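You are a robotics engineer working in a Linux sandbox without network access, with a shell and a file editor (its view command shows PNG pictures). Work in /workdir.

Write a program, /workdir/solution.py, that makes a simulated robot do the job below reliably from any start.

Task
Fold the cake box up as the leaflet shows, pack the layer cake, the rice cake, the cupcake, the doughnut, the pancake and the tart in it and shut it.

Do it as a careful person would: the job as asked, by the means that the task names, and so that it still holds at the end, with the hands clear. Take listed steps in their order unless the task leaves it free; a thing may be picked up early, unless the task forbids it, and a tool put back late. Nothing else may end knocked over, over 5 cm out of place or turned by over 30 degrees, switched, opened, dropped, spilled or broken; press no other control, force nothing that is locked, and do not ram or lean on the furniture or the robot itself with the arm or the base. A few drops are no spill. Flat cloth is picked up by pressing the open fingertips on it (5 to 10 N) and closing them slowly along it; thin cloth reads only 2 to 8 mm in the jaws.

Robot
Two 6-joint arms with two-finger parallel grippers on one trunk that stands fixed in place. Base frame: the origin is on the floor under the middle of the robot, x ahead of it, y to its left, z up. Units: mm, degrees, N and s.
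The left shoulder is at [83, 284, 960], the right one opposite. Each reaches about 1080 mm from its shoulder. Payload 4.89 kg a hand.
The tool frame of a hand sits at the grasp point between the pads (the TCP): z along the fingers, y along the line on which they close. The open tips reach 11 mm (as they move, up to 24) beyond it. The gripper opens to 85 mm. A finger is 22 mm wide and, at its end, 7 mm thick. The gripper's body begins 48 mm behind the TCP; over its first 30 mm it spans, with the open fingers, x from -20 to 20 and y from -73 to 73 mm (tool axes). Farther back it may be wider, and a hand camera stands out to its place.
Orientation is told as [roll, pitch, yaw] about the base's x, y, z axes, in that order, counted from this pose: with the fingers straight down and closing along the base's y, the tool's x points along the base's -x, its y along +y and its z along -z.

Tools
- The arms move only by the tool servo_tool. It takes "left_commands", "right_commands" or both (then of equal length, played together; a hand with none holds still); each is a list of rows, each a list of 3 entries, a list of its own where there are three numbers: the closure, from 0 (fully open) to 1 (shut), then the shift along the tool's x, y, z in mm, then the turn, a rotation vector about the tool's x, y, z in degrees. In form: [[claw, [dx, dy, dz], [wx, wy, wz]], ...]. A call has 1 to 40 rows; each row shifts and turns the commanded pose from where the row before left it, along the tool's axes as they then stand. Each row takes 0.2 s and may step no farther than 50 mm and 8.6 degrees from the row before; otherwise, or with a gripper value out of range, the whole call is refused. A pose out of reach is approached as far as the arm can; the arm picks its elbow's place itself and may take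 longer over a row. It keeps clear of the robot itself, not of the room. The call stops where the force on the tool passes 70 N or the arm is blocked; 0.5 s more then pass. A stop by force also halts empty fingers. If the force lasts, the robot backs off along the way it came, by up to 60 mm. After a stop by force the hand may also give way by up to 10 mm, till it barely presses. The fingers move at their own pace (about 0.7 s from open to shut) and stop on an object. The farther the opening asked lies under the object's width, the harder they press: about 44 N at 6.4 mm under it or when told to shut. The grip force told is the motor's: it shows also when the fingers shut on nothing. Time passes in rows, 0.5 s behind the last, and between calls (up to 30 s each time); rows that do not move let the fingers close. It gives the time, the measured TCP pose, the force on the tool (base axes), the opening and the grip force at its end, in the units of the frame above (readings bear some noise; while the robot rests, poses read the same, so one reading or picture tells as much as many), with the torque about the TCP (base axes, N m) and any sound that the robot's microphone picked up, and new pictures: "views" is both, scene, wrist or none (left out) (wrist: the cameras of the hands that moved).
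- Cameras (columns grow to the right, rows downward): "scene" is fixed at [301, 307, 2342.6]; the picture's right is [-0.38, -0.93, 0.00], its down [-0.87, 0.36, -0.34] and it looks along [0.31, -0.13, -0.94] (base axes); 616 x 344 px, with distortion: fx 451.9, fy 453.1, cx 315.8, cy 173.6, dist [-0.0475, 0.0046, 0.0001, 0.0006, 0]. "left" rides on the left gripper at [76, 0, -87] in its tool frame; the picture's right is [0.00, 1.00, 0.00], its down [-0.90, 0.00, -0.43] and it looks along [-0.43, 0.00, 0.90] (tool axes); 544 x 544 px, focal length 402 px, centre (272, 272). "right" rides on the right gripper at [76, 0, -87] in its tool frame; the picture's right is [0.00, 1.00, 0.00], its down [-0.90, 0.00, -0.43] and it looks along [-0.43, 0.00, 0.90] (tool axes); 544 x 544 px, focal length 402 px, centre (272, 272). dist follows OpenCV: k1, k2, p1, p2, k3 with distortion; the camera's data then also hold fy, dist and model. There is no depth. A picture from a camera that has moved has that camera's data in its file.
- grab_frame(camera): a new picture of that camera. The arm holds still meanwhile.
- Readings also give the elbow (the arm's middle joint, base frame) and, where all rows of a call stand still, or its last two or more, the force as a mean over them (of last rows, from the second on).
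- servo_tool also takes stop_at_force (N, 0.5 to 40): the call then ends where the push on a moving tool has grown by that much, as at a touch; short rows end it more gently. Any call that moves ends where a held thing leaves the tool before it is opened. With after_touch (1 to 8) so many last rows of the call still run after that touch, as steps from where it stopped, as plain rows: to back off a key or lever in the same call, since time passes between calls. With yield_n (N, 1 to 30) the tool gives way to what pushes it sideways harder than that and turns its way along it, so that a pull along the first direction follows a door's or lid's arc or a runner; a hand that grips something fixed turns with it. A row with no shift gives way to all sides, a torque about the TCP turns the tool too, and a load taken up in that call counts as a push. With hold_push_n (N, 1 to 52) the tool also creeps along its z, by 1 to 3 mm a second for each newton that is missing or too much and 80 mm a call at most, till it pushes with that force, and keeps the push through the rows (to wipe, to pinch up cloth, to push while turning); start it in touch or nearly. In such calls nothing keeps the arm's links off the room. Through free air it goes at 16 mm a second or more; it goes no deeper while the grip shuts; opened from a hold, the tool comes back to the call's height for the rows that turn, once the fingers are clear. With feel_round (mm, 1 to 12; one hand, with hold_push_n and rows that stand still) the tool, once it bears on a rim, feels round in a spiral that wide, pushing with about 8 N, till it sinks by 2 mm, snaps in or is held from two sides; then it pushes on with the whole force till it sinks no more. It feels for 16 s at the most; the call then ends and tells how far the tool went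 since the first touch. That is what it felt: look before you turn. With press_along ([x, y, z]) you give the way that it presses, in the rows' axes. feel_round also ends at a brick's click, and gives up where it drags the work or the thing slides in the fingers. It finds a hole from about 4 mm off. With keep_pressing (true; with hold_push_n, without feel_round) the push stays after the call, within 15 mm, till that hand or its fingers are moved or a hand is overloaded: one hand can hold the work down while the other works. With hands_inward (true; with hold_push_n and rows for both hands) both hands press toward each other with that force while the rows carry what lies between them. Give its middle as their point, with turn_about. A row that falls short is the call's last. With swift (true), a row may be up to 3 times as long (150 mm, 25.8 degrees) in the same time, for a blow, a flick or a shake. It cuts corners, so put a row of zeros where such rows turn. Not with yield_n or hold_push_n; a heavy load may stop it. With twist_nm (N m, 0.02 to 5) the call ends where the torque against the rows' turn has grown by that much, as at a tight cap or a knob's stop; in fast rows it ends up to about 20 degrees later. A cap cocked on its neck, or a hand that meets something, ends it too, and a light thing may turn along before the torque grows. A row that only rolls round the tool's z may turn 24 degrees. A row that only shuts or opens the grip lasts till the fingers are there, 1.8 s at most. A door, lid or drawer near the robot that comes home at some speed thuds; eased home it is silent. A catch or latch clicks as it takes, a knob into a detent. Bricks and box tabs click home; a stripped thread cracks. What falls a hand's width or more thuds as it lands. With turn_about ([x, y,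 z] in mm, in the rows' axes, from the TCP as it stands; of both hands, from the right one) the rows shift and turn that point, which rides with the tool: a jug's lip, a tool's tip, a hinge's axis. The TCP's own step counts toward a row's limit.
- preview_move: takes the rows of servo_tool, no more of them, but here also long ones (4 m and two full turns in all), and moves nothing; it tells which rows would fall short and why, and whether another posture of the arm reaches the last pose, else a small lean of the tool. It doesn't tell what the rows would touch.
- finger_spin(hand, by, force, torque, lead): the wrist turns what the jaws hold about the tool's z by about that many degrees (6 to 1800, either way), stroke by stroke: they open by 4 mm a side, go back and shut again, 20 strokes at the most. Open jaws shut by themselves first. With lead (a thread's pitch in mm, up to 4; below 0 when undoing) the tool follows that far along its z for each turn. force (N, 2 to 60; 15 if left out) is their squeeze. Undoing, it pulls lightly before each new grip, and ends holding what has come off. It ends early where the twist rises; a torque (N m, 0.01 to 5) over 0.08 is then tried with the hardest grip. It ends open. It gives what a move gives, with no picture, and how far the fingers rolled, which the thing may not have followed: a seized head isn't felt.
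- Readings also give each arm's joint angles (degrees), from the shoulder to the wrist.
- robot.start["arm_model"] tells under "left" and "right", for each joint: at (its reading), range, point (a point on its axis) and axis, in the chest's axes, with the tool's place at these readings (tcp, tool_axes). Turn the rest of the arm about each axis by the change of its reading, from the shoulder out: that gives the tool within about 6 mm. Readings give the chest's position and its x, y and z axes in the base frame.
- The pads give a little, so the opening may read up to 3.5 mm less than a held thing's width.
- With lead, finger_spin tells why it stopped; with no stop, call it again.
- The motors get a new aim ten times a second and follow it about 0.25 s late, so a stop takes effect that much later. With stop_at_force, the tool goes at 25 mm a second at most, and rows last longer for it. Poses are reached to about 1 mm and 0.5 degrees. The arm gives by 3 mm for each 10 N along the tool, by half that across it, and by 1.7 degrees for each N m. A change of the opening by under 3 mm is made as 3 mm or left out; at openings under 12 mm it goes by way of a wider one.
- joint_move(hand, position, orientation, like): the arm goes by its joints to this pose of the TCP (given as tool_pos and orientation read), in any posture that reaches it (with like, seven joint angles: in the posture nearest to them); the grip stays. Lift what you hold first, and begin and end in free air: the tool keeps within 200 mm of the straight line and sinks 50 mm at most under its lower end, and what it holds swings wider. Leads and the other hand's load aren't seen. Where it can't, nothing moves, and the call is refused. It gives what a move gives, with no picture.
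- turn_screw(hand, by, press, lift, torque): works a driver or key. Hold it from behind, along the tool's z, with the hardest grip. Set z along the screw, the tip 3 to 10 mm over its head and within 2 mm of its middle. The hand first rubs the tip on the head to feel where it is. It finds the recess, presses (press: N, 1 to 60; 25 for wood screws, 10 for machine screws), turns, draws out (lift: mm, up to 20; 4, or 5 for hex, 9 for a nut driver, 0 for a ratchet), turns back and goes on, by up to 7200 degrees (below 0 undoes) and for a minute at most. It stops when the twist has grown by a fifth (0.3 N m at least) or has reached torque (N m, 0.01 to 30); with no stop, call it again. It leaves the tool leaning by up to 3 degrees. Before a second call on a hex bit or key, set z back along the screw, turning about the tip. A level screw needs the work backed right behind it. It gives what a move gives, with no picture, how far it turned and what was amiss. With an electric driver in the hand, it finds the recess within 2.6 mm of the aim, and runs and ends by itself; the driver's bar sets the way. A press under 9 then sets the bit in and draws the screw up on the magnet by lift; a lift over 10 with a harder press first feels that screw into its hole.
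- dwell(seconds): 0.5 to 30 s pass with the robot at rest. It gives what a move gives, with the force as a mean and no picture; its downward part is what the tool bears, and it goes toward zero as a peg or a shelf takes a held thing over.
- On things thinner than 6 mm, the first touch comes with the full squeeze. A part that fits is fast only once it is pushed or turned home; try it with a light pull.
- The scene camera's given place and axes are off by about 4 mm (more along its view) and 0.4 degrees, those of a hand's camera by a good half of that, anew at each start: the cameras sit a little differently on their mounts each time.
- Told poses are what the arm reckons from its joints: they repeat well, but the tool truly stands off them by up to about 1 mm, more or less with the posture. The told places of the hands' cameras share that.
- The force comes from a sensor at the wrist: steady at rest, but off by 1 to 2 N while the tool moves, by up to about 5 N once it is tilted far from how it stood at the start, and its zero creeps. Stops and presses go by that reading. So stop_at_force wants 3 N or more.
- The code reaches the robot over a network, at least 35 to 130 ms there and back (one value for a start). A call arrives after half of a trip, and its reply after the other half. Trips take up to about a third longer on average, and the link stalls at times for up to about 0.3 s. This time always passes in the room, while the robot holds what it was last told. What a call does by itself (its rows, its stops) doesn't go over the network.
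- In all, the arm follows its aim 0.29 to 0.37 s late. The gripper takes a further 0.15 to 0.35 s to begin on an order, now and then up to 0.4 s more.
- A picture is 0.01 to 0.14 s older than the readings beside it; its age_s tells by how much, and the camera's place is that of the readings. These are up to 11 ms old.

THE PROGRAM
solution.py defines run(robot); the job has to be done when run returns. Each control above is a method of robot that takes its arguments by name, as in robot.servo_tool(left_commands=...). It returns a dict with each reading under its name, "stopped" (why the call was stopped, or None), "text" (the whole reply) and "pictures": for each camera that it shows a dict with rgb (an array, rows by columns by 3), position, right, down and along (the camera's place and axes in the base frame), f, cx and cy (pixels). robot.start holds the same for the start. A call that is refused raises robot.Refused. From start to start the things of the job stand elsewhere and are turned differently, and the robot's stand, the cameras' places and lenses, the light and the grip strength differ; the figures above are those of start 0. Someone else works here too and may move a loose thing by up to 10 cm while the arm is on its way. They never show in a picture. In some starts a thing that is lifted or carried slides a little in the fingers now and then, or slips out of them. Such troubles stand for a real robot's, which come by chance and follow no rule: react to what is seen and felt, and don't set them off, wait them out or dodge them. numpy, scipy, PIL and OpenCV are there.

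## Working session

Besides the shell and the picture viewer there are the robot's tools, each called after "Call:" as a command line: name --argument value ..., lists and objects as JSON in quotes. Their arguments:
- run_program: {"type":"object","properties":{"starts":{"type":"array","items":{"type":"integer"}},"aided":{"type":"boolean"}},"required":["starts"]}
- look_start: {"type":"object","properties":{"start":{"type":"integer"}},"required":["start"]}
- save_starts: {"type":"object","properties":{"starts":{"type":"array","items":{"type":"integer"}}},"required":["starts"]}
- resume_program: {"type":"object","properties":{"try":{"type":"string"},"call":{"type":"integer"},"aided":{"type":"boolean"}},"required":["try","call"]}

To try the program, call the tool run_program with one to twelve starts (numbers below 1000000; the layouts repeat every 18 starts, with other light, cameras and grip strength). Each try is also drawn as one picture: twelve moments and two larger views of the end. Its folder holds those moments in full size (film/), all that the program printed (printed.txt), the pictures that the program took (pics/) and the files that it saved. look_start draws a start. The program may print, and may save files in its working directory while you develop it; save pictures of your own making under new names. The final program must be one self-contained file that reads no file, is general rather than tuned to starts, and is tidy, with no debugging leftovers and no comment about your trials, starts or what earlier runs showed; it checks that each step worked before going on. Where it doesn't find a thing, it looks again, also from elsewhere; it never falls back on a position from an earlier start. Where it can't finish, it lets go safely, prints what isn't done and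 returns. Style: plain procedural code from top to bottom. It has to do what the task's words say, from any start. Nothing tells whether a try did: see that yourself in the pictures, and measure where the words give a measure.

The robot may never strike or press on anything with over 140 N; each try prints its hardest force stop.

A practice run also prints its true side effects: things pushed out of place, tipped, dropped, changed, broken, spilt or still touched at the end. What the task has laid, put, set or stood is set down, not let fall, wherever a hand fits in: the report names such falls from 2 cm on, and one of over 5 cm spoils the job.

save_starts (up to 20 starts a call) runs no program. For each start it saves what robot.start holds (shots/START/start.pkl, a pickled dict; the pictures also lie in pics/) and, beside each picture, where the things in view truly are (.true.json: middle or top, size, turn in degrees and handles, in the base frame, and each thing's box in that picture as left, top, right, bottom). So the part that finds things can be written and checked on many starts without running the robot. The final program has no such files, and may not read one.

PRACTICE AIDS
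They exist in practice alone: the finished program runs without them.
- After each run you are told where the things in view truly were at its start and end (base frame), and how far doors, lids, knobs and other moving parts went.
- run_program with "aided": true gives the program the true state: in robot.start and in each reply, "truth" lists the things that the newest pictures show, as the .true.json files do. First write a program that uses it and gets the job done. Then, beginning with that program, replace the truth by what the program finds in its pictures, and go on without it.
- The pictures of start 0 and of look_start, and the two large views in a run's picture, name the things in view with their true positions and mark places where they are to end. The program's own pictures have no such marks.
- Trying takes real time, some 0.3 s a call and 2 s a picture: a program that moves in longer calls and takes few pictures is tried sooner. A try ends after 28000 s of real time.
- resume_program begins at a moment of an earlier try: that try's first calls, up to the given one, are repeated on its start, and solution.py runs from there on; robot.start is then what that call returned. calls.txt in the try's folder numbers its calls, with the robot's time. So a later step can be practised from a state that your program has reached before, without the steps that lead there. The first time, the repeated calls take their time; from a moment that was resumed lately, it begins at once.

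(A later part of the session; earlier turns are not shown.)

```bash
cd /workdir && cat dev/p1_head.py dev/p2_vision.py
```

```text
"""Folds the cake box, packs the six cakes and shuts the lid.

All work is done in a frame that is mirrored in y where needed, so that the lid lies toward +y.
Hand 'F' works at the box's front end and hand 'L' at its lid end.  The box frame has its origin
on the table under the middle of the base, with y toward the lid.  Units are mm, degrees and N.
"""
import re

import cv2
import numpy as np
from scipy.ndimage import distance_transform_edt, map_coordinates
from scipy.optimize import least_squares
from scipy.spatial.transform import Rotation

X, Y, Z = np.eye(3)
DOWN = np.diag([-1.0, 1.0, -1.0])
END = {'F': -1, 'L': 1}
OPEN = 85.0
HOVER = 160.0  # height of the fingertips while the camera looks at a cake, clear of the hand's shadow
CARRY = 78.0   # their height while they carry it
SQUASH = 2.7   # how much they squeeze it; from 4 mm on it would keep a dent
CAMERA = np.array([76.0, 0, -87])

# The right half of the flat blank's outline, from the front end to the lid end.
OUTLINE = [(0, -183), (36, -183), (37, -186), (69, -186), (70, -183), (92.4, -183), (95, -139), (133.5, -139),
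           (143.5, -120), (143.5, -80), (144.8, -78), (144.8, 78), (143, 80), (143, 115), (133, 134.4), (96, 134.4),
           (111, 146), (123, 163), (132, 183), (132, 261.5), (92, 277), (87.6, 283), (75.8, 323), (0, 323)]

# Length, width and height of each cake, and how high above its foot the fingertips grip it.
CAKES = {'layer cake': (44, 34, 31, 12), 'rice cake': (44, 34, 31, 12), 'cupcake': (42, 42, 35, 12),
         'doughnut': (46.5, 46.5, 20, 6), 'pancake': (52, 30, 23, 6), 'tart': (44, 44, 22, 9)}
# The patch of its own colour that a cake shows from above: length, width, height and the width of its hole.
PATCHES = {'layer cake': (44, 34, 30, 0), 'rice cake': (44, 34, 30, 0), 'cupcake': (38, 38, 24, 0),
           'doughnut': (46, 46, 15, 14), 'pancake': (52, 29, 15, 0), 'tart': (44, 44, 15, 28)}
# Colours against the table's, in shade and in glare, on a log scale: red over green, blue over green, brightness.
COLOURS = {'table': [(0.03, -0.03, -0.3), (-0.04, 0.05, 0.15)], 'card': [(-0.2, 0.25, -0.2), (-0.31, 0.38, 0.8)],
           'leaf': [(-0.68, -0.42, -0.3), (-0.52, -0.1, 0.12)], 'layer cake': [(0.82, 0.63, -0.75), (0.18, 0.48, 0.25)],
           'rice cake': [(-0.83, -0.52, 0), (-0.54, 0.02, 0.58)], 'cupcake': [(0.06, 0.92, -0.3), (0, 0.76, 0.22)],
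           'doughnut': [(0.12, -0.2, -0.15), (0.03, -0.16, 0.28)], 'pancake': [(-0.64, -0.5, 0.15), (-0.54, -0.32, 0.6)],
           'tart': [(-0.03, -0.56, 0.1), (-0.15, -0.47, 0.48)]}

state = {'robot': None, 'side': 1, 'table': 740.0, 'edge': None, 'box': None, 'pinned': None, 'carrying': None,
         'packed': [], 'heard': ''}
pose, aim, force, gap, asked, squeeze, table_colour = {}, {}, {}, {}, {}, {}, {}
mount = {'left': np.zeros(6), 'right': np.zeros(6)}


class Stuck(Exception):
    """A step did not work, and trying again did not help."""


# ---------------------------------------------------------------- geometry

def sin(a):
    return np.sin(np.radians(a))


def cos(a):
    return np.cos(np.radians(a))


def turn(axis, angle):
    return Rotation.from_rotvec(np.asarray(axis, float) * angle, degrees=True).as_matrix()


def placed(points, box):
    """Points of the box frame in the work frame."""
    return np.asarray(points, float) @ turn(Z, box[2]).T + [box[0], box[1], state['table']]


def in_box(point):
    return turn(Z, -state['box'][2]) @ (point - placed((0, 0, 0), state['box']))


def tip_length(opening):
    return np.interp(opening, [0, 10, 21, 32, 42.5, 53, 64.4, 75, 85.3],
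                     [23.7, 24.1, 24.1, 23.5, 22.4, 20.5, 17.9, 14.8, 11.0])


def at(tip, axes, opening, box=None):
    """The waypoint that puts the middle of the fingertips at a point of the box frame."""
    box = state['box'] if box is None else box
    return placed(tip - axes[:, 2] * tip_length(opening), box), turn(Z, box[2]) @ axes, opening


def here(hand, shift=(0, 0, 0), opening=None):
    return aim[hand][0] + shift, aim[hand][1], asked[hand] if opening is None else opening


def leaning(hand, lean, spin=0, ahead=0):
    """Tool axes with the wrist leaning toward the hand's own end, and back toward the robot."""
    return turn(Y, -ahead) @ turn(X, -END[hand] * lean) @ turn(Z, -END[hand] * spin) @ DOWN


def lowest(axes):
    """From the middle of the shut fingertips to their lowest point."""
    return -np.sign(axes[2, 0].round(3)) * 11 * axes[:, 0] - np.sign(axes[2, 1].round(3)) * 7 * axes[:, 1]


def tip_of(hand):
    point, axes = pose[hand]
    return in_box(point + axes[:, 2] * tip_length(asked[hand]))


def force_on(hand):
    return turn(Z, -state['box'][2]) @ force[hand]


def in_reach(hand, waypoint):
    point, axes, _ = waypoint
    return np.linalg.norm(point - 242 * axes[:, 2] - [60, END[hand] * 420, 960]) < 905


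def first_in_reach(hand, waypoints):
    return next((waypoint for waypoint in waypoints if in_reach(hand, waypoint)), waypoints[-1])


# ---------------------------------------------------------------- moving

def arm(hand):
    return 'right' if (hand == 'F') == (state['side'] > 0) else 'left'


def note(reply):
    mirror = np.array([1.0, state['side'], 1.0])
    for hand in 'FL':
        name = arm(hand)
        if name + '_tool_pos' in reply:
            axes = Rotation.from_euler('xyz', reply[name + '_orientation'], degrees=True).as_matrix() @ DOWN
            pose[hand] = (mirror * reply[name + '_tool_pos'], mirror[:, None] * axes * mirror)
            force[hand] = mirror * reply[name + '_wrist_force']
            gap[hand] = reply[name + '_opening']
            squeeze[hand] = reply[name + '_gripper_force']
    if state['pinned']:
        hand, offset = state['pinned']
        state['box'] = np.append(pose[hand][0][:2] + offset, state['box'][2])
    state['heard'] += ' '.join(line for line in reply['text'].split('\n') if line.startswith('heard'))
    return reply


def take_stock(reply):
    note(reply)
    for hand in 'FL':
        aim[hand], asked[hand] = pose[hand], min(gap[hand], OPEN)


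def wait(seconds):
    note(state['robot'].dwell(seconds=seconds))


def holding(hand):
    """A light grip hardly stands out from the noise of the grip force, so readings are summed till the case is plain."""
    excess = squeeze[hand] - 0.3
    for reading in range(12):
        if not -1 < excess < 0.5:
            break
        wait(0.5)
        excess += squeeze[hand] - 0.3
    return excess > 0


def rows_of(start, waypoints, step):
    """Servo rows through the waypoints, each with the number of the waypoint it leads to."""
    (p0, a0), side, rows = start, state['side'], []
    for number, (p1, a1, opening) in enumerate(waypoints):
        w = Rotation.from_matrix(a0.T @ a1).as_rotvec(degrees=True)
        n = int(max(1, np.ceil(np.linalg.norm(p1 - p0) / step), np.ceil(np.linalg.norm(w) / 8)))
        for i in range(n):
            shift = (a0 @ turn(w, i / n)).T @ (p1 - p0) / n
            closure = float(np.clip(1 - opening / 85.3, 0, 1))
            rows.append(([closure, (shift * [1, side, 1]).tolist(), (w / n * [side, 1, side]).tolist()], number))
        p0, a0 = p1, a1
    return rows


def move(ways, step=40, **options):
    """Leads each hand through its waypoints.  True if they got to the end without a stop."""
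    rows = {hand: rows_of(aim[hand], way, step) for hand, way in ways.items()}
    count = max(map(len, rows.values()))
    for hand, way in ways.items():
        rows[hand] += [([rows[hand][-1][0][0], [0, 0, 0], [0, 0, 0]], len(way) - 1)] * (count - len(rows[hand]))
        asked[hand] = way[-1][2]
    for first in range(0, count, 40):
        commands = {arm(hand) + '_commands': [row for row, _ in rows[hand][first:first + 40]] for hand in ways}
        reply = note(state['robot'].servo_tool(**commands, views='none', **options))
        if reply['stopped'] or 'out of reach' in reply['text']:
            for hand in ways:
                aim[hand] = pose[hand]
            if 'left the tool' not in (reply['stopped'] or '') or (state['carrying'] and not holding(state['carrying'])):
                return False
            row = first + int(re.search(r'stopped in row (\d+)', reply['text']).group(1)) - 1
            return move({hand: way[rows[hand][row][1]:] for hand, way in ways.items()}, step, **options)
    for hand, way in ways.items():
        aim[hand] = way[-1][:2]
        if 'hold_push_n' in options:
            aim[hand] = (pose[hand][0] - force[hand] / 2.7, aim[hand][1])
        elif np.linalg.norm(force[hand]) < 2 and np.linalg.norm(aim[hand][0] - pose[hand][0]) > 1.5:
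            aim[hand] = pose[hand]
    return True


def go(hand, *waypoints, step=40):
    """A move that has to get through."""
    if not move({hand: waypoints}, step):
        raise Stuck('the %s hand was held up on its way' % arm(hand))


def touch(hand, waypoint, step=3, push=4):
    """Creeps toward the waypoint.  True if the hand met something."""
    return not move({hand: [waypoint]}, step, stop_at_force=push)


# ---------------------------------------------------------------- seeing

def look(hand):
    """A picture of the hand's camera, with the camera's place and axes in the work frame."""
    name = arm(hand)
    return as_view(note(state['robot'].grab_frame(camera=name))['pictures'][name], name, gap[hand])


def as_view(picture, name, opening):
    mirror = np.array([1.0, state['side'], 1.0])
    rows, columns = np.indices(picture['rgb'].shape[:2])
    fingers = (rows > picture['cy'] + 44) & (np.abs(columns - picture['cx']) > 1.5 * opening - 15)
    return {'arm': name, 'rgb': cv2.GaussianBlur(picture['rgb'].astype(np.float32), (0, 0), 0.7),
            'clear': (~fingers).astype(np.float32), 'position': mirror * picture['position'], 'f': picture['f'],
            'axes': mirror[:, None] * np.column_stack([picture[k] for k in ('right', 'down', 'along')]),
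            'centre': np.array([picture['cx'], picture['cy']]) - 0.5}


def camera_of(view, error=None):
    """The camera's place and axes, corrected for how it sits on its mount."""
    error = mount[view['arm']] if error is None else error
    return view['position'] + view['axes'] @ error[:3], view['axes'] @ turn(error[3:], 1)


def pixels_of(view, points):
    position, axes = camera_of(view)
    local = (points - position) @ axes
    return view['centre'] + view['f'] * local[..., :2] / np.maximum(local[..., 2:], 1)


def points_of(view, pixels, height, error=None):
    """Where the rays through the pixels come down to the height."""
    position, axes = camera_of(view, error)
    rays = np.concatenate([(pixels - view['centre']) / view['f'], np.ones_like(pixels[..., :1])], -1) @ axes.T
    return position + rays * ((height - position[2]) / rays[..., 2])[..., None]


def colours_at(view, points):
    """The colours at a grid of points, and which of the points are in sight."""
    pixels = pixels_of(view, points).astype(np.float32)
    return cv2.remap(view['rgb'], pixels, None, cv2.INTER_LINEAR), cv2.remap(view['clear'], pixels, None, cv2.INTER_LINEAR) > 0.99


def grid(xs, ys, height):
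    x, y = np.meshgrid(xs, ys, indexing='ij')
    return np.stack([x, y, np.full_like(x, height)], -1)


def whole(half):
    return half + [(-x, y) for x, y in half[::-1]]


def edges_along(corners, height=3.0):
    """Points and outward normals along a line of corners that runs anticlockwise round the card."""
    points, normals = [], []
    for a, b in zip(np.array(corners[:-1], float), np.array(corners[1:], float)):
        length = np.linalg.norm(b - a)
        for distance in np.arange(5, length - 4.9, 4):
            points.append([*(a + (b - a) * distance / length), height])
            normals.append([(b - a)[1] / length, (a - b)[0] / length, 0])
    return np.array(points), np.array(normals)


def find_edges(view, edges, box, width):
    """Searches across the expected edges for the step from white card to what lies beside it."""
    points, normals = edges
    offsets = np.arange(-width - 2, width + 2.1, 0.5)
    lines = placed(points[:, None] + offsets[:, None] * normals[:, None], box)
    colours, clear = colours_at(view, lines)
    blue = colours[..., 2]
    drop = (blue[:, :-6] - blue[:, 6:]) / (blue[:, :-6] + 20)
    slope = np.maximum(blue[:, :-1] - blue[:, 1:], 0) ** 2 + 1e-6
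    near = np.abs(np.arange(slope.shape[1]) - (drop.argmax(1)[:, None] + 2.5)) <= 4
    found = (slope * near * (offsets[:-1] + 0.25)).sum(1) / (slope * near).sum(1)
    good = clear.all(1) & (drop.max(1) > 0.2)
    return good, pixels_of(view, placed(points + found[:, None] * normals, box))[good], clear.all(1)


def fit_box(views, edges, box, widths=(10, 5, 3), calibrate=False):
    """Fits the box's place, and the cameras' mounts if asked, to the edges.  Also gives the share that fits."""
    points, normals = edges
    arms = sorted({view['arm'] for view in views}) if calibrate else []
    values = np.concatenate([box, *[mount[name] for name in arms]])
    stiffness = np.concatenate([[0.05] * 3, *[[0.5] * 3 + [4] * 3 for _ in arms]])
    usual = np.concatenate([box, np.zeros(6 * len(arms))])

    def misses(values):
        errors, parts = dict(zip(arms, values[3:].reshape(-1, 6))), []
        for view, (good, pixels, _) in zip(views, found):
            expected = placed(points[good], values[:3])
            seen = points_of(view, pixels, expected[:, 2], errors.get(view['arm']))
            parts.append(((seen - expected) * (normals[good] @ turn(Z, values[2]).T)).sum(1))
        return np.concatenate(parts)

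    for width in widths:
        found = [find_edges(view, edges, values[:3], width) for view in views]
        for scale in (width, width / 3, width / 6):
            weights = 1 / np.hypot(1, misses(values) / scale) ** 2
            values = least_squares(lambda v: np.append(weights * misses(v), stiffness * (v - usual)), values, x_scale='jac').x
        mount.update(zip(arms, values[3:].reshape(-1, 6)))
    return values[:3], (np.abs(misses(values)) < 1.2).sum() / max(sum(clear.sum() for _, _, clear in found), 40)


def spot_box(views, stage, yaws):
    """The rough place of the box, by matching its shape from above against what is white on the table."""
    tray = [(0, -83), (98, -83), (98, 80)]
    lid = [corner for corner in OUTLINE if corner[1] > 140]
    half = {'flat': OUTLINE, 'walled': [(0, -183), (96, -183), (98, 80)] + lid, 'lid': tray + lid, 'locked': tray + lid,
            'tray': tray + [(94, 250), (0, 250)]}[stage]
    xs, ys = np.arange(400, 1200, 4.0), np.arange(-700, 700, 4.0)
    ground = grid(xs, ys, state['table'])
    white, seen = np.zeros(ground.shape[:2], np.float32), np.zeros(ground.shape[:2], np.float32)
    for view in views:
        colours, clear = colours_at(view, ground)
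        red, blue = colours[..., 0], colours[..., 2]
        low, high = np.percentile(blue[clear & (red > np.median(red[clear]))], [10, 97])
        white += clear * np.clip(6 * ((blue - low) / (high - low) - 0.55), -1, 1)
        seen += clear
    white /= np.maximum(seen, 1)
    best = (-np.inf, None)
    for yaw in yaws:
        shape = np.zeros((181, 181), np.uint8)
        corners = np.array(whole(half)) @ turn(Z, yaw)[:2, :2].T / 4 + 90
        cv2.fillPoly(shape, [(corners[:, ::-1] * 16).round().astype(np.int32)], 1, shift=4)
        inner = cv2.erode(shape, np.ones((9, 9)))
        template = 2.0 * shape - cv2.dilate(shape, np.ones((9, 9))) - 0.7 * inner
        score = cv2.filter2D(white, -1, template.astype(np.float32), borderType=cv2.BORDER_CONSTANT)
        i, j = np.unravel_index(score.argmax(), score.shape)
        if score[i, j] > best[0]:
            best = (score[i, j], np.array([xs[i], ys[j], yaw]))
    return best[1]


def edges_of(stage):
    """The edges of the box that stand out against the table at a stage of the folding."""
    flat = edges_along(whole(OUTLINE))
    if stage == 'flat':
        return flat
    rim = [edges_along([(97, -75), (97, 75)], 49.7), edges_along([(-95.3, 75), (-95.3, -75)], 49.7),
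           edges_along([(-90, -83.5), (90, -83.5)], 51)]
    front, lid = ([part[keep] for part in flat] for keep in (flat[0][:, 1] < -141, flat[0][:, 1] > 150))
    parts = {'walled': [front, lid], 'lid': [lid], 'locked': [lid, rim[2]], 'tray': rim}[stage]
    return np.vstack([part[0] for part in parts]), np.vstack([part[1] for part in parts])


def viewpoint(hand, y, height, spin=0):
    """The waypoint from which the camera has a spot on the box's middle line in the middle of its clear field."""
    axes, box = turn(Z, spin) @ DOWN, state['box']
    offset = height * (Z + 0.235 * axes[:, 0]) - axes @ CAMERA
    tilts = [turn(Y, -ahead) for ahead in (0, 4, 8, 12, 16)]
    return first_in_reach(hand, [(placed(y * Y + tilt @ offset, box), turn(Z, box[2]) @ tilt @ axes, OPEN) for tilt in tilts])


def look_over_box(stage, height=390, spin=0):
    ends = {'F': -50 if stage == 'tray' else -90, 'L': 210}
    move({hand: [viewpoint(hand, ends[hand], height, spin)] * 2 for hand in 'FL'})
    return [look(hand) for hand in 'FL']


def locate(stage):
    """Measures where the box is, searching the whole table if it is not where it was."""
    edges = edges_of(stage)
    for height in (390, 450, 350, 500):
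        views = look_over_box(stage, height)
        fits = [fit_box(views, edges, state['box'])]
        if fits[0][1] < 0.8:
            rough = spot_box(views, stage, range(-45, 46, 3))
            fits += [fit_box(views, edges, start + [0, y, 0], (14, 6, 3)) for start in (fits[0][0], rough) for y in (-20, 0, 20)]
        box, share = max(fits, key=lambda fit: fit[1])
        if share >= 0.5:
            shift, state['box'] = np.abs(box - state['box']).max(), box
            if shift < 30:
                return dict(zip('FL', views))
    raise Stuck('the box was not found')


def learn_table_colour(views):
    """Notes for each camera how the table looks beside the blank; all other colours are told against it."""
    points, normals = edges_of('flat')
    beside = placed(points + 18 * normals, state['box'])
    beside = beside[None, beside[:, 0] > np.median(beside[:, 0])]
    for name in mount:
        samples = [colours_at(view, beside) for view in views if view['arm'] == name]
        table_colour[name] = np.median(np.vstack([colours[clear] for colours, clear in samples]), 0)


def likeness(view, points, kind):
    """1 where the colour is nearest to that kind's, 0 where it is not or out of sight."""
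    colours, clear = colours_at(view, points)
    logs = np.log((colours + 4) / (table_colour[view['arm']] + 4))
    tone, off = np.stack([logs[..., 0] - logs[..., 1], logs[..., 2] - logs[..., 1], 0.4 * logs[..., 1]], -1), {}
    for name, ends in COLOURS.items():
        dull, shiny = np.array(ends) * [1, 1, 0.4]
        share = np.clip((tone - dull) @ (shiny - dull) / np.sum((shiny - dull) ** 2), 0, 1)
        off[name] = np.linalg.norm(tone - dull - share[..., None] * (shiny - dull), axis=-1)
    own = off.pop(kind)
    return clear * np.clip((np.minimum(np.min(list(off.values()), 0), 0.3) - own) / 0.05, 0, 1).astype(np.float32)


def spot_cake(views, name, xs, ys, foot=10):
    """The x, y and yaw at which a patch of the cake's colour and shape lies within the grid, or None."""
    length, width, height, hole = PATCHES[name]
    ground, pitch = grid(xs, ys, state['table'] + foot + height), xs[1] - xs[0]
    u, v = grid(*[np.arange(-40, 40.1, pitch)] * 2, 0).transpose(2, 0, 1)[:2]
    best = (0.55, None)
    for view in views:
        like = likeness(view, ground, name)
        for place in state['packed']:
            like[np.linalg.norm(ground[..., :2] - placed(place, state['box'])[:2], axis=-1) < 22] = 0
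        for yaw in range(0, 180 if length > width else 1, 3 if pitch < 2 else 10):
            along, across = u * cos(yaw) + v * sin(yaw), v * cos(yaw) - u * sin(yaw)
            outside = np.maximum(np.abs(along) - length / 2, np.abs(across) - width / 2) if length > width else np.hypot(u, v) - width / 2
            inner = np.clip(0.5 - outside / pitch, 0, 1) * (np.hypot(u, v) >= hole / 2)
            ring = np.clip(0.5 + outside / pitch, 0, 1) * (outside < 10)
            template = inner / inner.sum() - ring / ring.sum()
            score = cv2.filter2D(like, -1, template.astype(np.float32), borderType=cv2.BORDER_CONSTANT)
            i, j = np.unravel_index(score.argmax(), score.shape)
            if score[i, j] > best[0]:
                best = (score[i, j], np.array([xs[i], ys[j], yaw]))
    state['score'] = best[0]
    return best[1]
```

```bash
cd /workdir && cat dev/p3_fold.py
```

```text
# ---------------------------------------------------------------- finding the blank and bringing it to the table's edge

def survey(y, x=640, pitch=6):
    """Pictures of the table from high up, with the hands that far to either side."""
    move({hand: [(np.array([x, END[hand] * y, 1140.0]), turn(Y, -pitch) @ DOWN, OPEN)] * 2 for hand in 'FL'})
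    return [look(hand) for hand in 'FL']


def find_blank():
    for y, x in ((160, 640), (260, 700), (160, 560)):
        views = survey(y, x)
        box, share = fit_box(views, edges_of('flat'), spot_box(views, 'flat', range(-180, 180, 3)), (12, 6), True)
        if share > 0.6:
            state['side'] = 1 if cos(box[2]) > 0 else -1
            state['box'] = np.array([box[0], state['side'] * box[1], (state['side'] * box[2] + 90) % 180 - 90])
            take_stock(state['robot'].dwell(seconds=0.5))
            return
    raise Stuck('the flat box was not found')


def calibrate():
    """Finds how the hand cameras sit on their mounts, from pictures of the blank with the hands turned."""
    for attempt in range(3):
        for name in mount:
            mount[name] = np.zeros(6)
        views = []
        for spin, height in ((-80, 330), (80, 330), (0, 390)):
            views += look_over_box('flat', height, spin)
        state['box'], share = fit_box(views, edges_of('flat'), state['box'], calibrate=True)
        if share > 0.75:
            return learn_table_colour(views)
        locate('flat')
    raise Stuck('the pictures of the flat box do not agree')


def feel_table_edge():
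    y = placed([(x, y, 0) for x, y in whole(OUTLINE)], state['box'])[:, 1].min() - 35
    spot = lambda x, z: at(np.array([x, y, z]), DOWN, 0, box=(0, 0, 0))
    for x in (555, 480):
        go('F', spot(x, 110), spot(x, 15))
        if not touch('F', spot(x, -12), step=5) and touch('F', spot(state['box'][0], -12), step=5):
            state['edge'] = pose['F'][0][0] + 11
            return go('F', here('F', -25 * X), here('F', 130 * Z - 25 * X))
        go('F', here('F', 110 * Z))
    raise Stuck("the table's edge was not found")


def map_boards():
    """A function that tells how far points on the table are from the leaf boards."""
    xs, ys = np.arange(450, 1150, 4.0), np.arange(-750, 750, 4.0)
    leaf = sum(likeness(view, grid(xs, ys, state['table'] + 10), 'leaf') > 0 for view in survey(380, 660))
    leaf = cv2.morphologyEx((leaf > 0).astype(np.uint8), cv2.MORPH_OPEN, np.ones((3, 3)))
    leaf[xs < state['edge']] = 0
    distance = 4 * distance_transform_edt(leaf == 0) - 6
    return lambda points: map_coordinates(distance, [(points[:, 0] - xs[0]) / 4, (points[:, 1] - ys[0]) / 4], order=1, mode='nearest')


def plan_slide(room):
    """The blank's way to a place where its near side overhangs the table, clear of the boards."""
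    start, rim = state['box'], edges_of('flat')[0][::3]
    working = np.vstack([rim, [(0, 360, 0)]])
    goals = [np.array([state['edge'] + 42, y, 0]) for y in range(-220, 140, 5)]
    goal = max(goals, key=lambda box: min(room(placed(working, box)).min(), 35) - 0.1 * abs(box[1] + 50))
    share = np.linspace(0, 1, int(max(np.linalg.norm(goal[:2] - start[:2]) / 10, abs(goal[2] - start[2]) / 2, 2)) + 1)[:, None]
    bends = [np.array([0, y, yaw]) for y in range(-40, 41, 10) for yaw in (-8, -4, 0, 4, 8)]
    way = lambda bend: start + (goal - start) * share + bend * sin(180 * share)
    return way(max(bends, key=lambda bend: sum(min(room(placed(rim, box)).min(), 12) for box in way(bend)) - 0.05 * np.abs(bend).sum()))


def slide_blank(room):
    """Pushes the blank along with a fingertip in a notch of its outline at either end."""
    for attempt in range(5):
        locate('flat')
        way = plan_slide(room)
        if (np.abs(way[-1] - way[0]) < [7, 20, 2.5]).all():
            return
        notch, off, axes = {}, {}, {}
        for hand, corner in (('F', np.array([95.0, -152, 0])), ('L', np.array([84.0, 294, 0]))):
            flank = np.array([-1 if (placed(corner, way[-1]) - placed(corner, way[0]))[0] > 8 else 1, 1, 1])
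            notch[hand], off[hand] = corner * flank, np.array([14, 4 * END[hand], 0]) * flank
            axes[hand] = leaning(hand, 12 * (hand == 'F'), 0, 25 * flank[0] if flank[0] > 0 else -12)
        spot = lambda hand, z, clear=1, box=None: at(notch[hand] + clear * off[hand] + z * Z - lowest(axes[hand]), axes[hand], 0, box)
        move({hand: [spot(hand, 110), spot(hand, 10)] for hand in 'FL'})
        level = {}
        for hand in 'FL':
            felt = touch(hand, spot(hand, -6))
            level[hand] = (tip_of(hand) + lowest(axes[hand]))[2] - 1 if felt else 0.3
        move({hand: [spot(hand, level[hand])] + [spot(hand, level[hand], 0, box) for box in [way[0], *way, way[-1]]] for hand in 'FL'}, step=15)
        state['box'] = way[-1]
        move({hand: [spot(hand, 3), spot(hand, 110)] for hand in 'FL'})
    raise Stuck("the flat box would not come to the table's edge")


# ---------------------------------------------------------------- holding and creasing

def other(hand):
    return 'L' if hand == 'F' else 'F'


def let_go(hand):
    state['pinned'] = None
    go(hand, here(hand, -110 * aim[hand][1][:, 2]))


def hold(hand, y, stage):
    """Locates the box and pins it to the table at a point of its middle line."""
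    axes = leaning(hand, 30, 90)
    for attempt in range(3):
        seen = fit_box([locate(stage)[other(hand)]], edges_of(stage), state['box'], (3,))[1]
        go(hand, at(np.array([0, y, 5]) - 130 * axes[:, 2], axes, 30), at(np.array([0, y, 5]) - 60 * axes[:, 2], axes, 30))
        if touch(hand, at(np.array([0, y, 0]), axes, 30), step=5) and tip_of(hand)[2] < 16:
            down = (aim[hand][1].T @ -Z * [1, state['side'], 1]).tolist()
            move({hand: [here(hand)] * 6}, hold_push_n=40, keep_pressing=True, press_along=down)
            box, share = fit_box([look(other(hand))], edges_of(stage), state['box'], (5, 3))
            stayed = share > 0.3 and np.abs(box - state['box']).max() < 4
            if force[hand][2] > 25 and (stayed or seen < 0.6):
                state['pinned'] = (hand, (box if stayed and share > 0.7 else state['box'])[:2] - pose[hand][0][:2])
                return
        let_go(hand)
    raise Stuck('the box could not be held down')


def bore(load, hand):
    """How much of an earlier force reading has gone, now that the hand is clear."""
    wait(0.8)
    return np.linalg.norm(load - force_on(hand))


def pry_up(hand, hinge, out, length, axes):
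    """Lifts a flat panel by the grip of a finger's flank on its edge.  Gives where the hinge and the table were felt."""
    face, miss = 11, 0
    for attempt in range(4):
        outside = hinge + out * (length + face + 7 + miss)
        go(hand, at(outside + 70 * Z, axes, 0), at(outside + 10 * Z, axes, 0))
        touch(hand, at(outside - 8 * Z, axes, 0))
        low, free = tip_of(hand)[2], force_on(hand)
        if not touch(hand, at(outside - 16 * out + low * Z, axes, 0), step=1.5):
            go(hand, at(outside + 70 * Z, axes, 0))
            continue
        miss = (tip_of(hand) - hinge) @ out - face - length
        arc = lambda a, press=9 + attempt: at(hinge + out * (miss + length * cos(a) + 1.5 * sin(a) + face - press) + Z * (low - 2 + length * sin(a)), axes, 0)
        go(hand, *[arc(0, press) for press in (0, 2, 4, 6, 8)], *[arc(a) for a in (0, 0, 0, 2, 4, 7, 10, 14, 20, 26, 32, 36, 36, 36)])
        push = (force_on(hand) - free) @ out
        go(hand, arc(36, 0), at(hinge + out * (length + face + 7 + miss) + 22 * Z, axes, 0))
        if push > 4:
            return hinge + out * miss, low
    raise Stuck('a panel would not come up from the table')


def crease(hand, hinge, out, length, angle, axes, seconds):
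    """Folds a flat panel past the angle at which it is to stay, since the card springs back."""
    hinge, out = np.array([*hinge, 0.0]), np.array([*out, 0.0])
    face, heel = 11, -lowest(axes)[2]
    felt, low = pry_up(hand, hinge, out, length, axes)

    def arc(a):
        flank = felt + out * (1.5 * sin(a) + face - np.interp(a, [25, 60], [5.5, 2.5]))
        if a <= 90:
            return at(flank + out * length * cos(a) + Z * (max(low, heel) + length * (sin(a) - sin(11))), axes, 0)
        return at(flank + out * (length - 10) * cos(a) + Z * (heel + 0.5 + (length - 10) * sin(a) - 1.5 * cos(a)), axes, 0)

    go(hand, at(felt + out * (length + face + 5) + Z * max(low, heel), axes, 0), *[arc(a) for a in (11, 11, 11, *range(14, angle, 6), angle)])
    wait(seconds)
    load = force_on(hand)
    go(hand, *[arc(a) for a in np.linspace(angle, angle / 2, 6)], at(felt + out * (0.4 * length + face) + 70 * Z, axes, 0))
    if bore(load, hand) < 1.2:
        raise Stuck('a panel slipped from the finger')


def fold_ear(hand, flank, first, seconds):
    """Sweeps the ear at the hand's own end of a side wall into the box, lifting it over the slots in the base."""
    end = END[hand]

    def spot(a, z=None, off=0):
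        along, normal = np.array([-flank * sin(a), end * cos(a), 0]), np.array([flank * cos(a), end * sin(a), 0])
        flesh = max(np.abs(normal) @ [11, 7, 0], np.abs(normal) @ [8, 13, 0])
        radius, height = np.interp(a, [45, 110], [44, 35]), np.interp(a, [45, 110], [8, 22])
        point = np.array([flank * 96.5, end * 78.2, z or height]) + radius * along + (1.5 + flesh + off) * normal
        return at(point, leaning(hand, np.interp(a, [0, 60], [12, 0])), 0)

    for attempt in range(3):
        off = 10 if first else 42
        go(hand, spot(first, 85, off), spot(first, 14, off), *[spot(a) for a in range(first, 71, 10)])
        if move({hand: [spot(a) for a in (*range(80, 162, 10), 162)]}, stop_at_force=6):
            wait(seconds)
            load = force_on(hand)
            go(hand, *[spot(a, 22) for a in np.linspace(162, 65, 6)], spot(65, 85))
            if bore(load, hand) > 0.3:
                return
        else:
            wall = lambda x, z: at(np.array([flank * x, end * 45, z]), DOWN, 0)
            go(hand, spot(60, 22), spot(60, 85), wall(75, 85), wall(75, 36), wall(92, 36), wall(92, 36), wall(75, 36), wall(75, 85), step=20)
        first = 20
    raise Stuck('an ear would not fold')


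def fold_sides_and_ears():
    hold('L', 25, 'flat')
    for flank in (-1, 1):
        lean = next((a for a in (0, 8, 15) if in_reach('F', at(np.array([flank * 165, -15, 0]), leaning('F', a), 0))), 20)
        crease('F', (flank * 96.5, -15), (flank, 0), 48.2, 152, leaning('F', lean), 10)
    for flank in (1, -1):
        fold_ear('F', flank, 0, 1.5)
    let_go('L')
    hold('F', -20, 'walled')
    for flank in (1, -1):
        fold_ear('L', flank, 0, 1.5)
    let_go('F')


# ---------------------------------------------------------------- the double front wall

def finger(hand, point, lean, across, opening=0):
    """The waypoint that has a point of the fingertips, that far along the jaws' line, at the given point."""
    axes = leaning(hand, lean)
    return at(point - axes[:, 1] * across, axes, opening)


def reach_under_front():
    """Slips the fingertips, just outside the table's edge, under the card's front end.  Gives their x."""
    outside = min(state['edge'] - placed((0, -183, 0), state['box'])[0] - 28, -60)
    for x in (outside, outside - 7):
        spot = lambda y, z: finger('F', np.array([x, y, z]), 45, 7)
        go('F', spot(-215, 130), spot(-215, 22))
        if not touch('F', spot(-215, -26), step=5, push=5):
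            go('F', spot(-171, -26), spot(-170, -5), step=6)
            return x * X
    raise Stuck('there is no room to reach under the card')


def front_point(wall, roll, distance):
    """A point on the inner wall's outer face, with the front wall raised and the rest rolled over by these angles."""
    way = lambda a: np.array([0, -cos(a), sin(a)])
    return (np.array([0, -81.5, 1.5]) + 48 * way(wall) + 7 * way(wall + min(roll / 2, 60))
            + distance * way(wall + roll) + 1.5 * way(wall + roll - 90))


def square_sides():
    for flank in (1, -1):
        spot = lambda x, z: at(np.array([flank * x, -45, z]), DOWN, 0)
        go('F', spot(135, 85), spot(135, 36))
        go('F', *[spot(106, 36)] * 3, step=8)
        go('F', spot(125, 36), spot(125, 85))


def raise_front():
    """Stands the front wall up from its overhanging corner and creases the roll."""
    for attempt in range(3):
        corner = reach_under_front()
        go('F', *[finger('F', front_point(a, 10, 33) + corner * np.interp(a, [15, 50], [1, 0]), np.interp(a, [30, 90], [45, 30]), 7) for a in range(2, 91, 4)])
        go('F', *[finger('F', front_point(91, a, 32), np.interp(a, [10, 90], [30, 0]), np.interp(a, [85, 100], [7, -7])) for a in range(15, 126, 10)], step=4)
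        wait(3)
        load = force_on('F')
        go('F', *[finger('F', front_point(wall, roll, 38), 0, 7) for wall, roll in ((90, 100), (90, 80), (80, 65), (65, 55), (45, 45))], step=8)
        if bore(load, 'F') > 1.5:
            return
    raise Stuck('the front wall would not come up')


def pinch_front():
    """Straddles the front wall and rolls the inner wall down against it.  True if the two lie together."""
    line = -35 * X

    def pinch(roll):
        # The finger goes low on the inner wall and then rises, which draws the tabs over the base.
        point, lean = front_point(90, roll, np.interp(roll, [125, 155, 180], [32, 43, 36])) + line, (180 - roll) / 2
        opening = (point[1] + 83.5) / cos(lean)
        return finger('F', point, lean, opening / 2, opening - np.interp(roll, [155, 180], [0, 4]))

    go('F', *[finger('F', front_point(42, 42, 38) + line, 45, 28, 56)] * 3)
    go('F', *[finger('F', front_point(wall, roll, 34) + line, 45, 28, 56) for wall, roll in ((50, 50), (65, 60), (80, 70), (90, 80), (90, 90))], step=6)
    go('F', *[pinch(roll) for roll in (*range(97, 150, 7), *range(150, 181, 3))], step=3)
    wait(0.8)
    height = tip_of('F')[2]
    for lift in (3, 6, 9, 12):
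        if gap['F'] > 13:
            go('F', *[at(line + [0, gap['F'] / 2 - 84, height + lift], DOWN, 6.5)] * 4)
    return gap['F'] <= 13


def press_tabs_home():
    """While one hand guides the double wall low down, the other presses its top till the tabs click into their slots."""
    axes = leaning('L', 25)
    top = lambda z, back=0: at(np.array([75, -75, z]) - back * axes[:, 2], axes, 0)
    guide = lambda opening: at(np.array([-35, -78, 8]), DOWN, opening)
    go('F', *[here('F', opening=14)] * 3, guide(14), *[guide(9.5)] * 5, step=5)
    state['pinned'] = None
    go('L', here('L', (0, 0, 25)), here('L', (0, 20, 60)), at(np.array([55, -10, 65]), leaning('L', 35, 90), 30), top(65, 60), top(64))
    for opening in (9.5, 6.5, 10.5, 6.5):
        go('F', *[guide(opening)] * 6)
        go('L', *[top(32)] * 4, step=3)
        go('L', top(50), step=6)
        if 'click' in state['heard']:
            break
    go('F', *[guide(16)] * 4)
    go('L', top(38), top(38), top(64), step=6)
    go('L', top(65, 110))


def lock_front():
    for attempt in range(3):
        hold('L', 25, 'lid' if attempt else 'walled')
        square_sides()
        if attempt == 0:
            raise_front()
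        state['heard'] = ''
        if pinch_front():
            press_tabs_home()
        else:
            let_go('L')
        go('F', *[here('F', opening=40)] * 4, here('F', 100 * Z, 40))
        if 'click' in state['heard']:
            return
    raise Stuck('the front wall did not lock')


# ---------------------------------------------------------------- the lid

def crease_wings_and_flap():
    """The flap gets only half a crease: it has to spring against the front wall to keep the lid shut."""
    hold('F', 180, 'locked')
    for flank in (-1, 1):
        crease('L', (flank * 92.2, 228), (flank, 0), 40, 170, DOWN, 5)
    crease('L', (0, 282.6), (0, 1), 40.4, 90, leaning('L', 0, 90), 0.5)
    let_go('F')


def behind_lid(angle, distance):
    """A point on the outer face of the back wall and the lid, raised in one line by the angle."""
    return np.array([0, 81.5 + distance * cos(angle) + 1.5 * sin(angle), 1.5 + distance * sin(angle) - 1.5 * cos(angle)])


def lift_lid_by_wing():
    """Leaves the lid standing far enough off the table for a finger to get under it."""
    axes = leaning('L', 30, 90, 8)

    def grip(angle, opening, back=0):
        tip = turn(X, angle) @ ([90.3, 146, 14] - back * axes[:, 2]) + [0, 81.5, 1.5]
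        return at(tip, turn(X, angle) @ axes, opening)

    for attempt in range(3):
        go('L', grip(0, 30, 110), grip(0, 30, 50))
        if not touch('L', grip(0, 30), step=5):
            go('L', *[grip(0, 0)] * 6, *[grip(a, 0) for a in range(3, 67, 3)])
            wait(4)
            load = force_on('L')
            go('L', *[grip(a, 0) for a in range(62, 25, -4)], *[grip(26, 30)] * 6, grip(26, 30, 80))
            if bore(load, 'L') > 0.3:
                return
    raise Stuck('the lid could not be taken by its wing')


def raise_lid():
    hold('F', -20, 'tray')
    for flank in (1, -1):
        fold_ear('L', flank, 70, 5)
    back = lambda angle, distance=176: finger('L', behind_lid(angle, distance), 45, -7)
    for attempt in range(3):
        lift_lid_by_wing()
        go('L', back(35, 300), back(14, 235), back(12))
        go('L', *[back(a) for a in range(15, 96, 5)], step=10)
        wait(5)
        load = force_on('L')
        go('L', *[back(a) for a in range(90, 21, -4)], back(22, 270))
        go('L', here('L', 130 * Z))
        if bore(load, 'L') > 0.3:
            return let_go('F')
    raise Stuck('the lid would not come up')


def push_onto_table():
    """Two fingertips on the near wall push the tray in from the table's edge."""
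    for attempt in range(3):
        locate('tray')
        way = state['edge'] + 106 - state['box'][0]
        if way < 8:
            return
        spot = lambda x, z, box=None: at(np.array([x, 8, z]), DOWN, OPEN, box)
        goal = np.array([state['box'][0] + way, state['box'][1], 0])
        go('F', spot(-125, 100), spot(-125, 22))
        go('F', spot(-109, 22), spot(-109, 22, goal), step=8)
        state['box'] = goal
        go('F', spot(-125, 22), spot(-125, 100))
    raise Stuck('the tray would not come onto the table')
```

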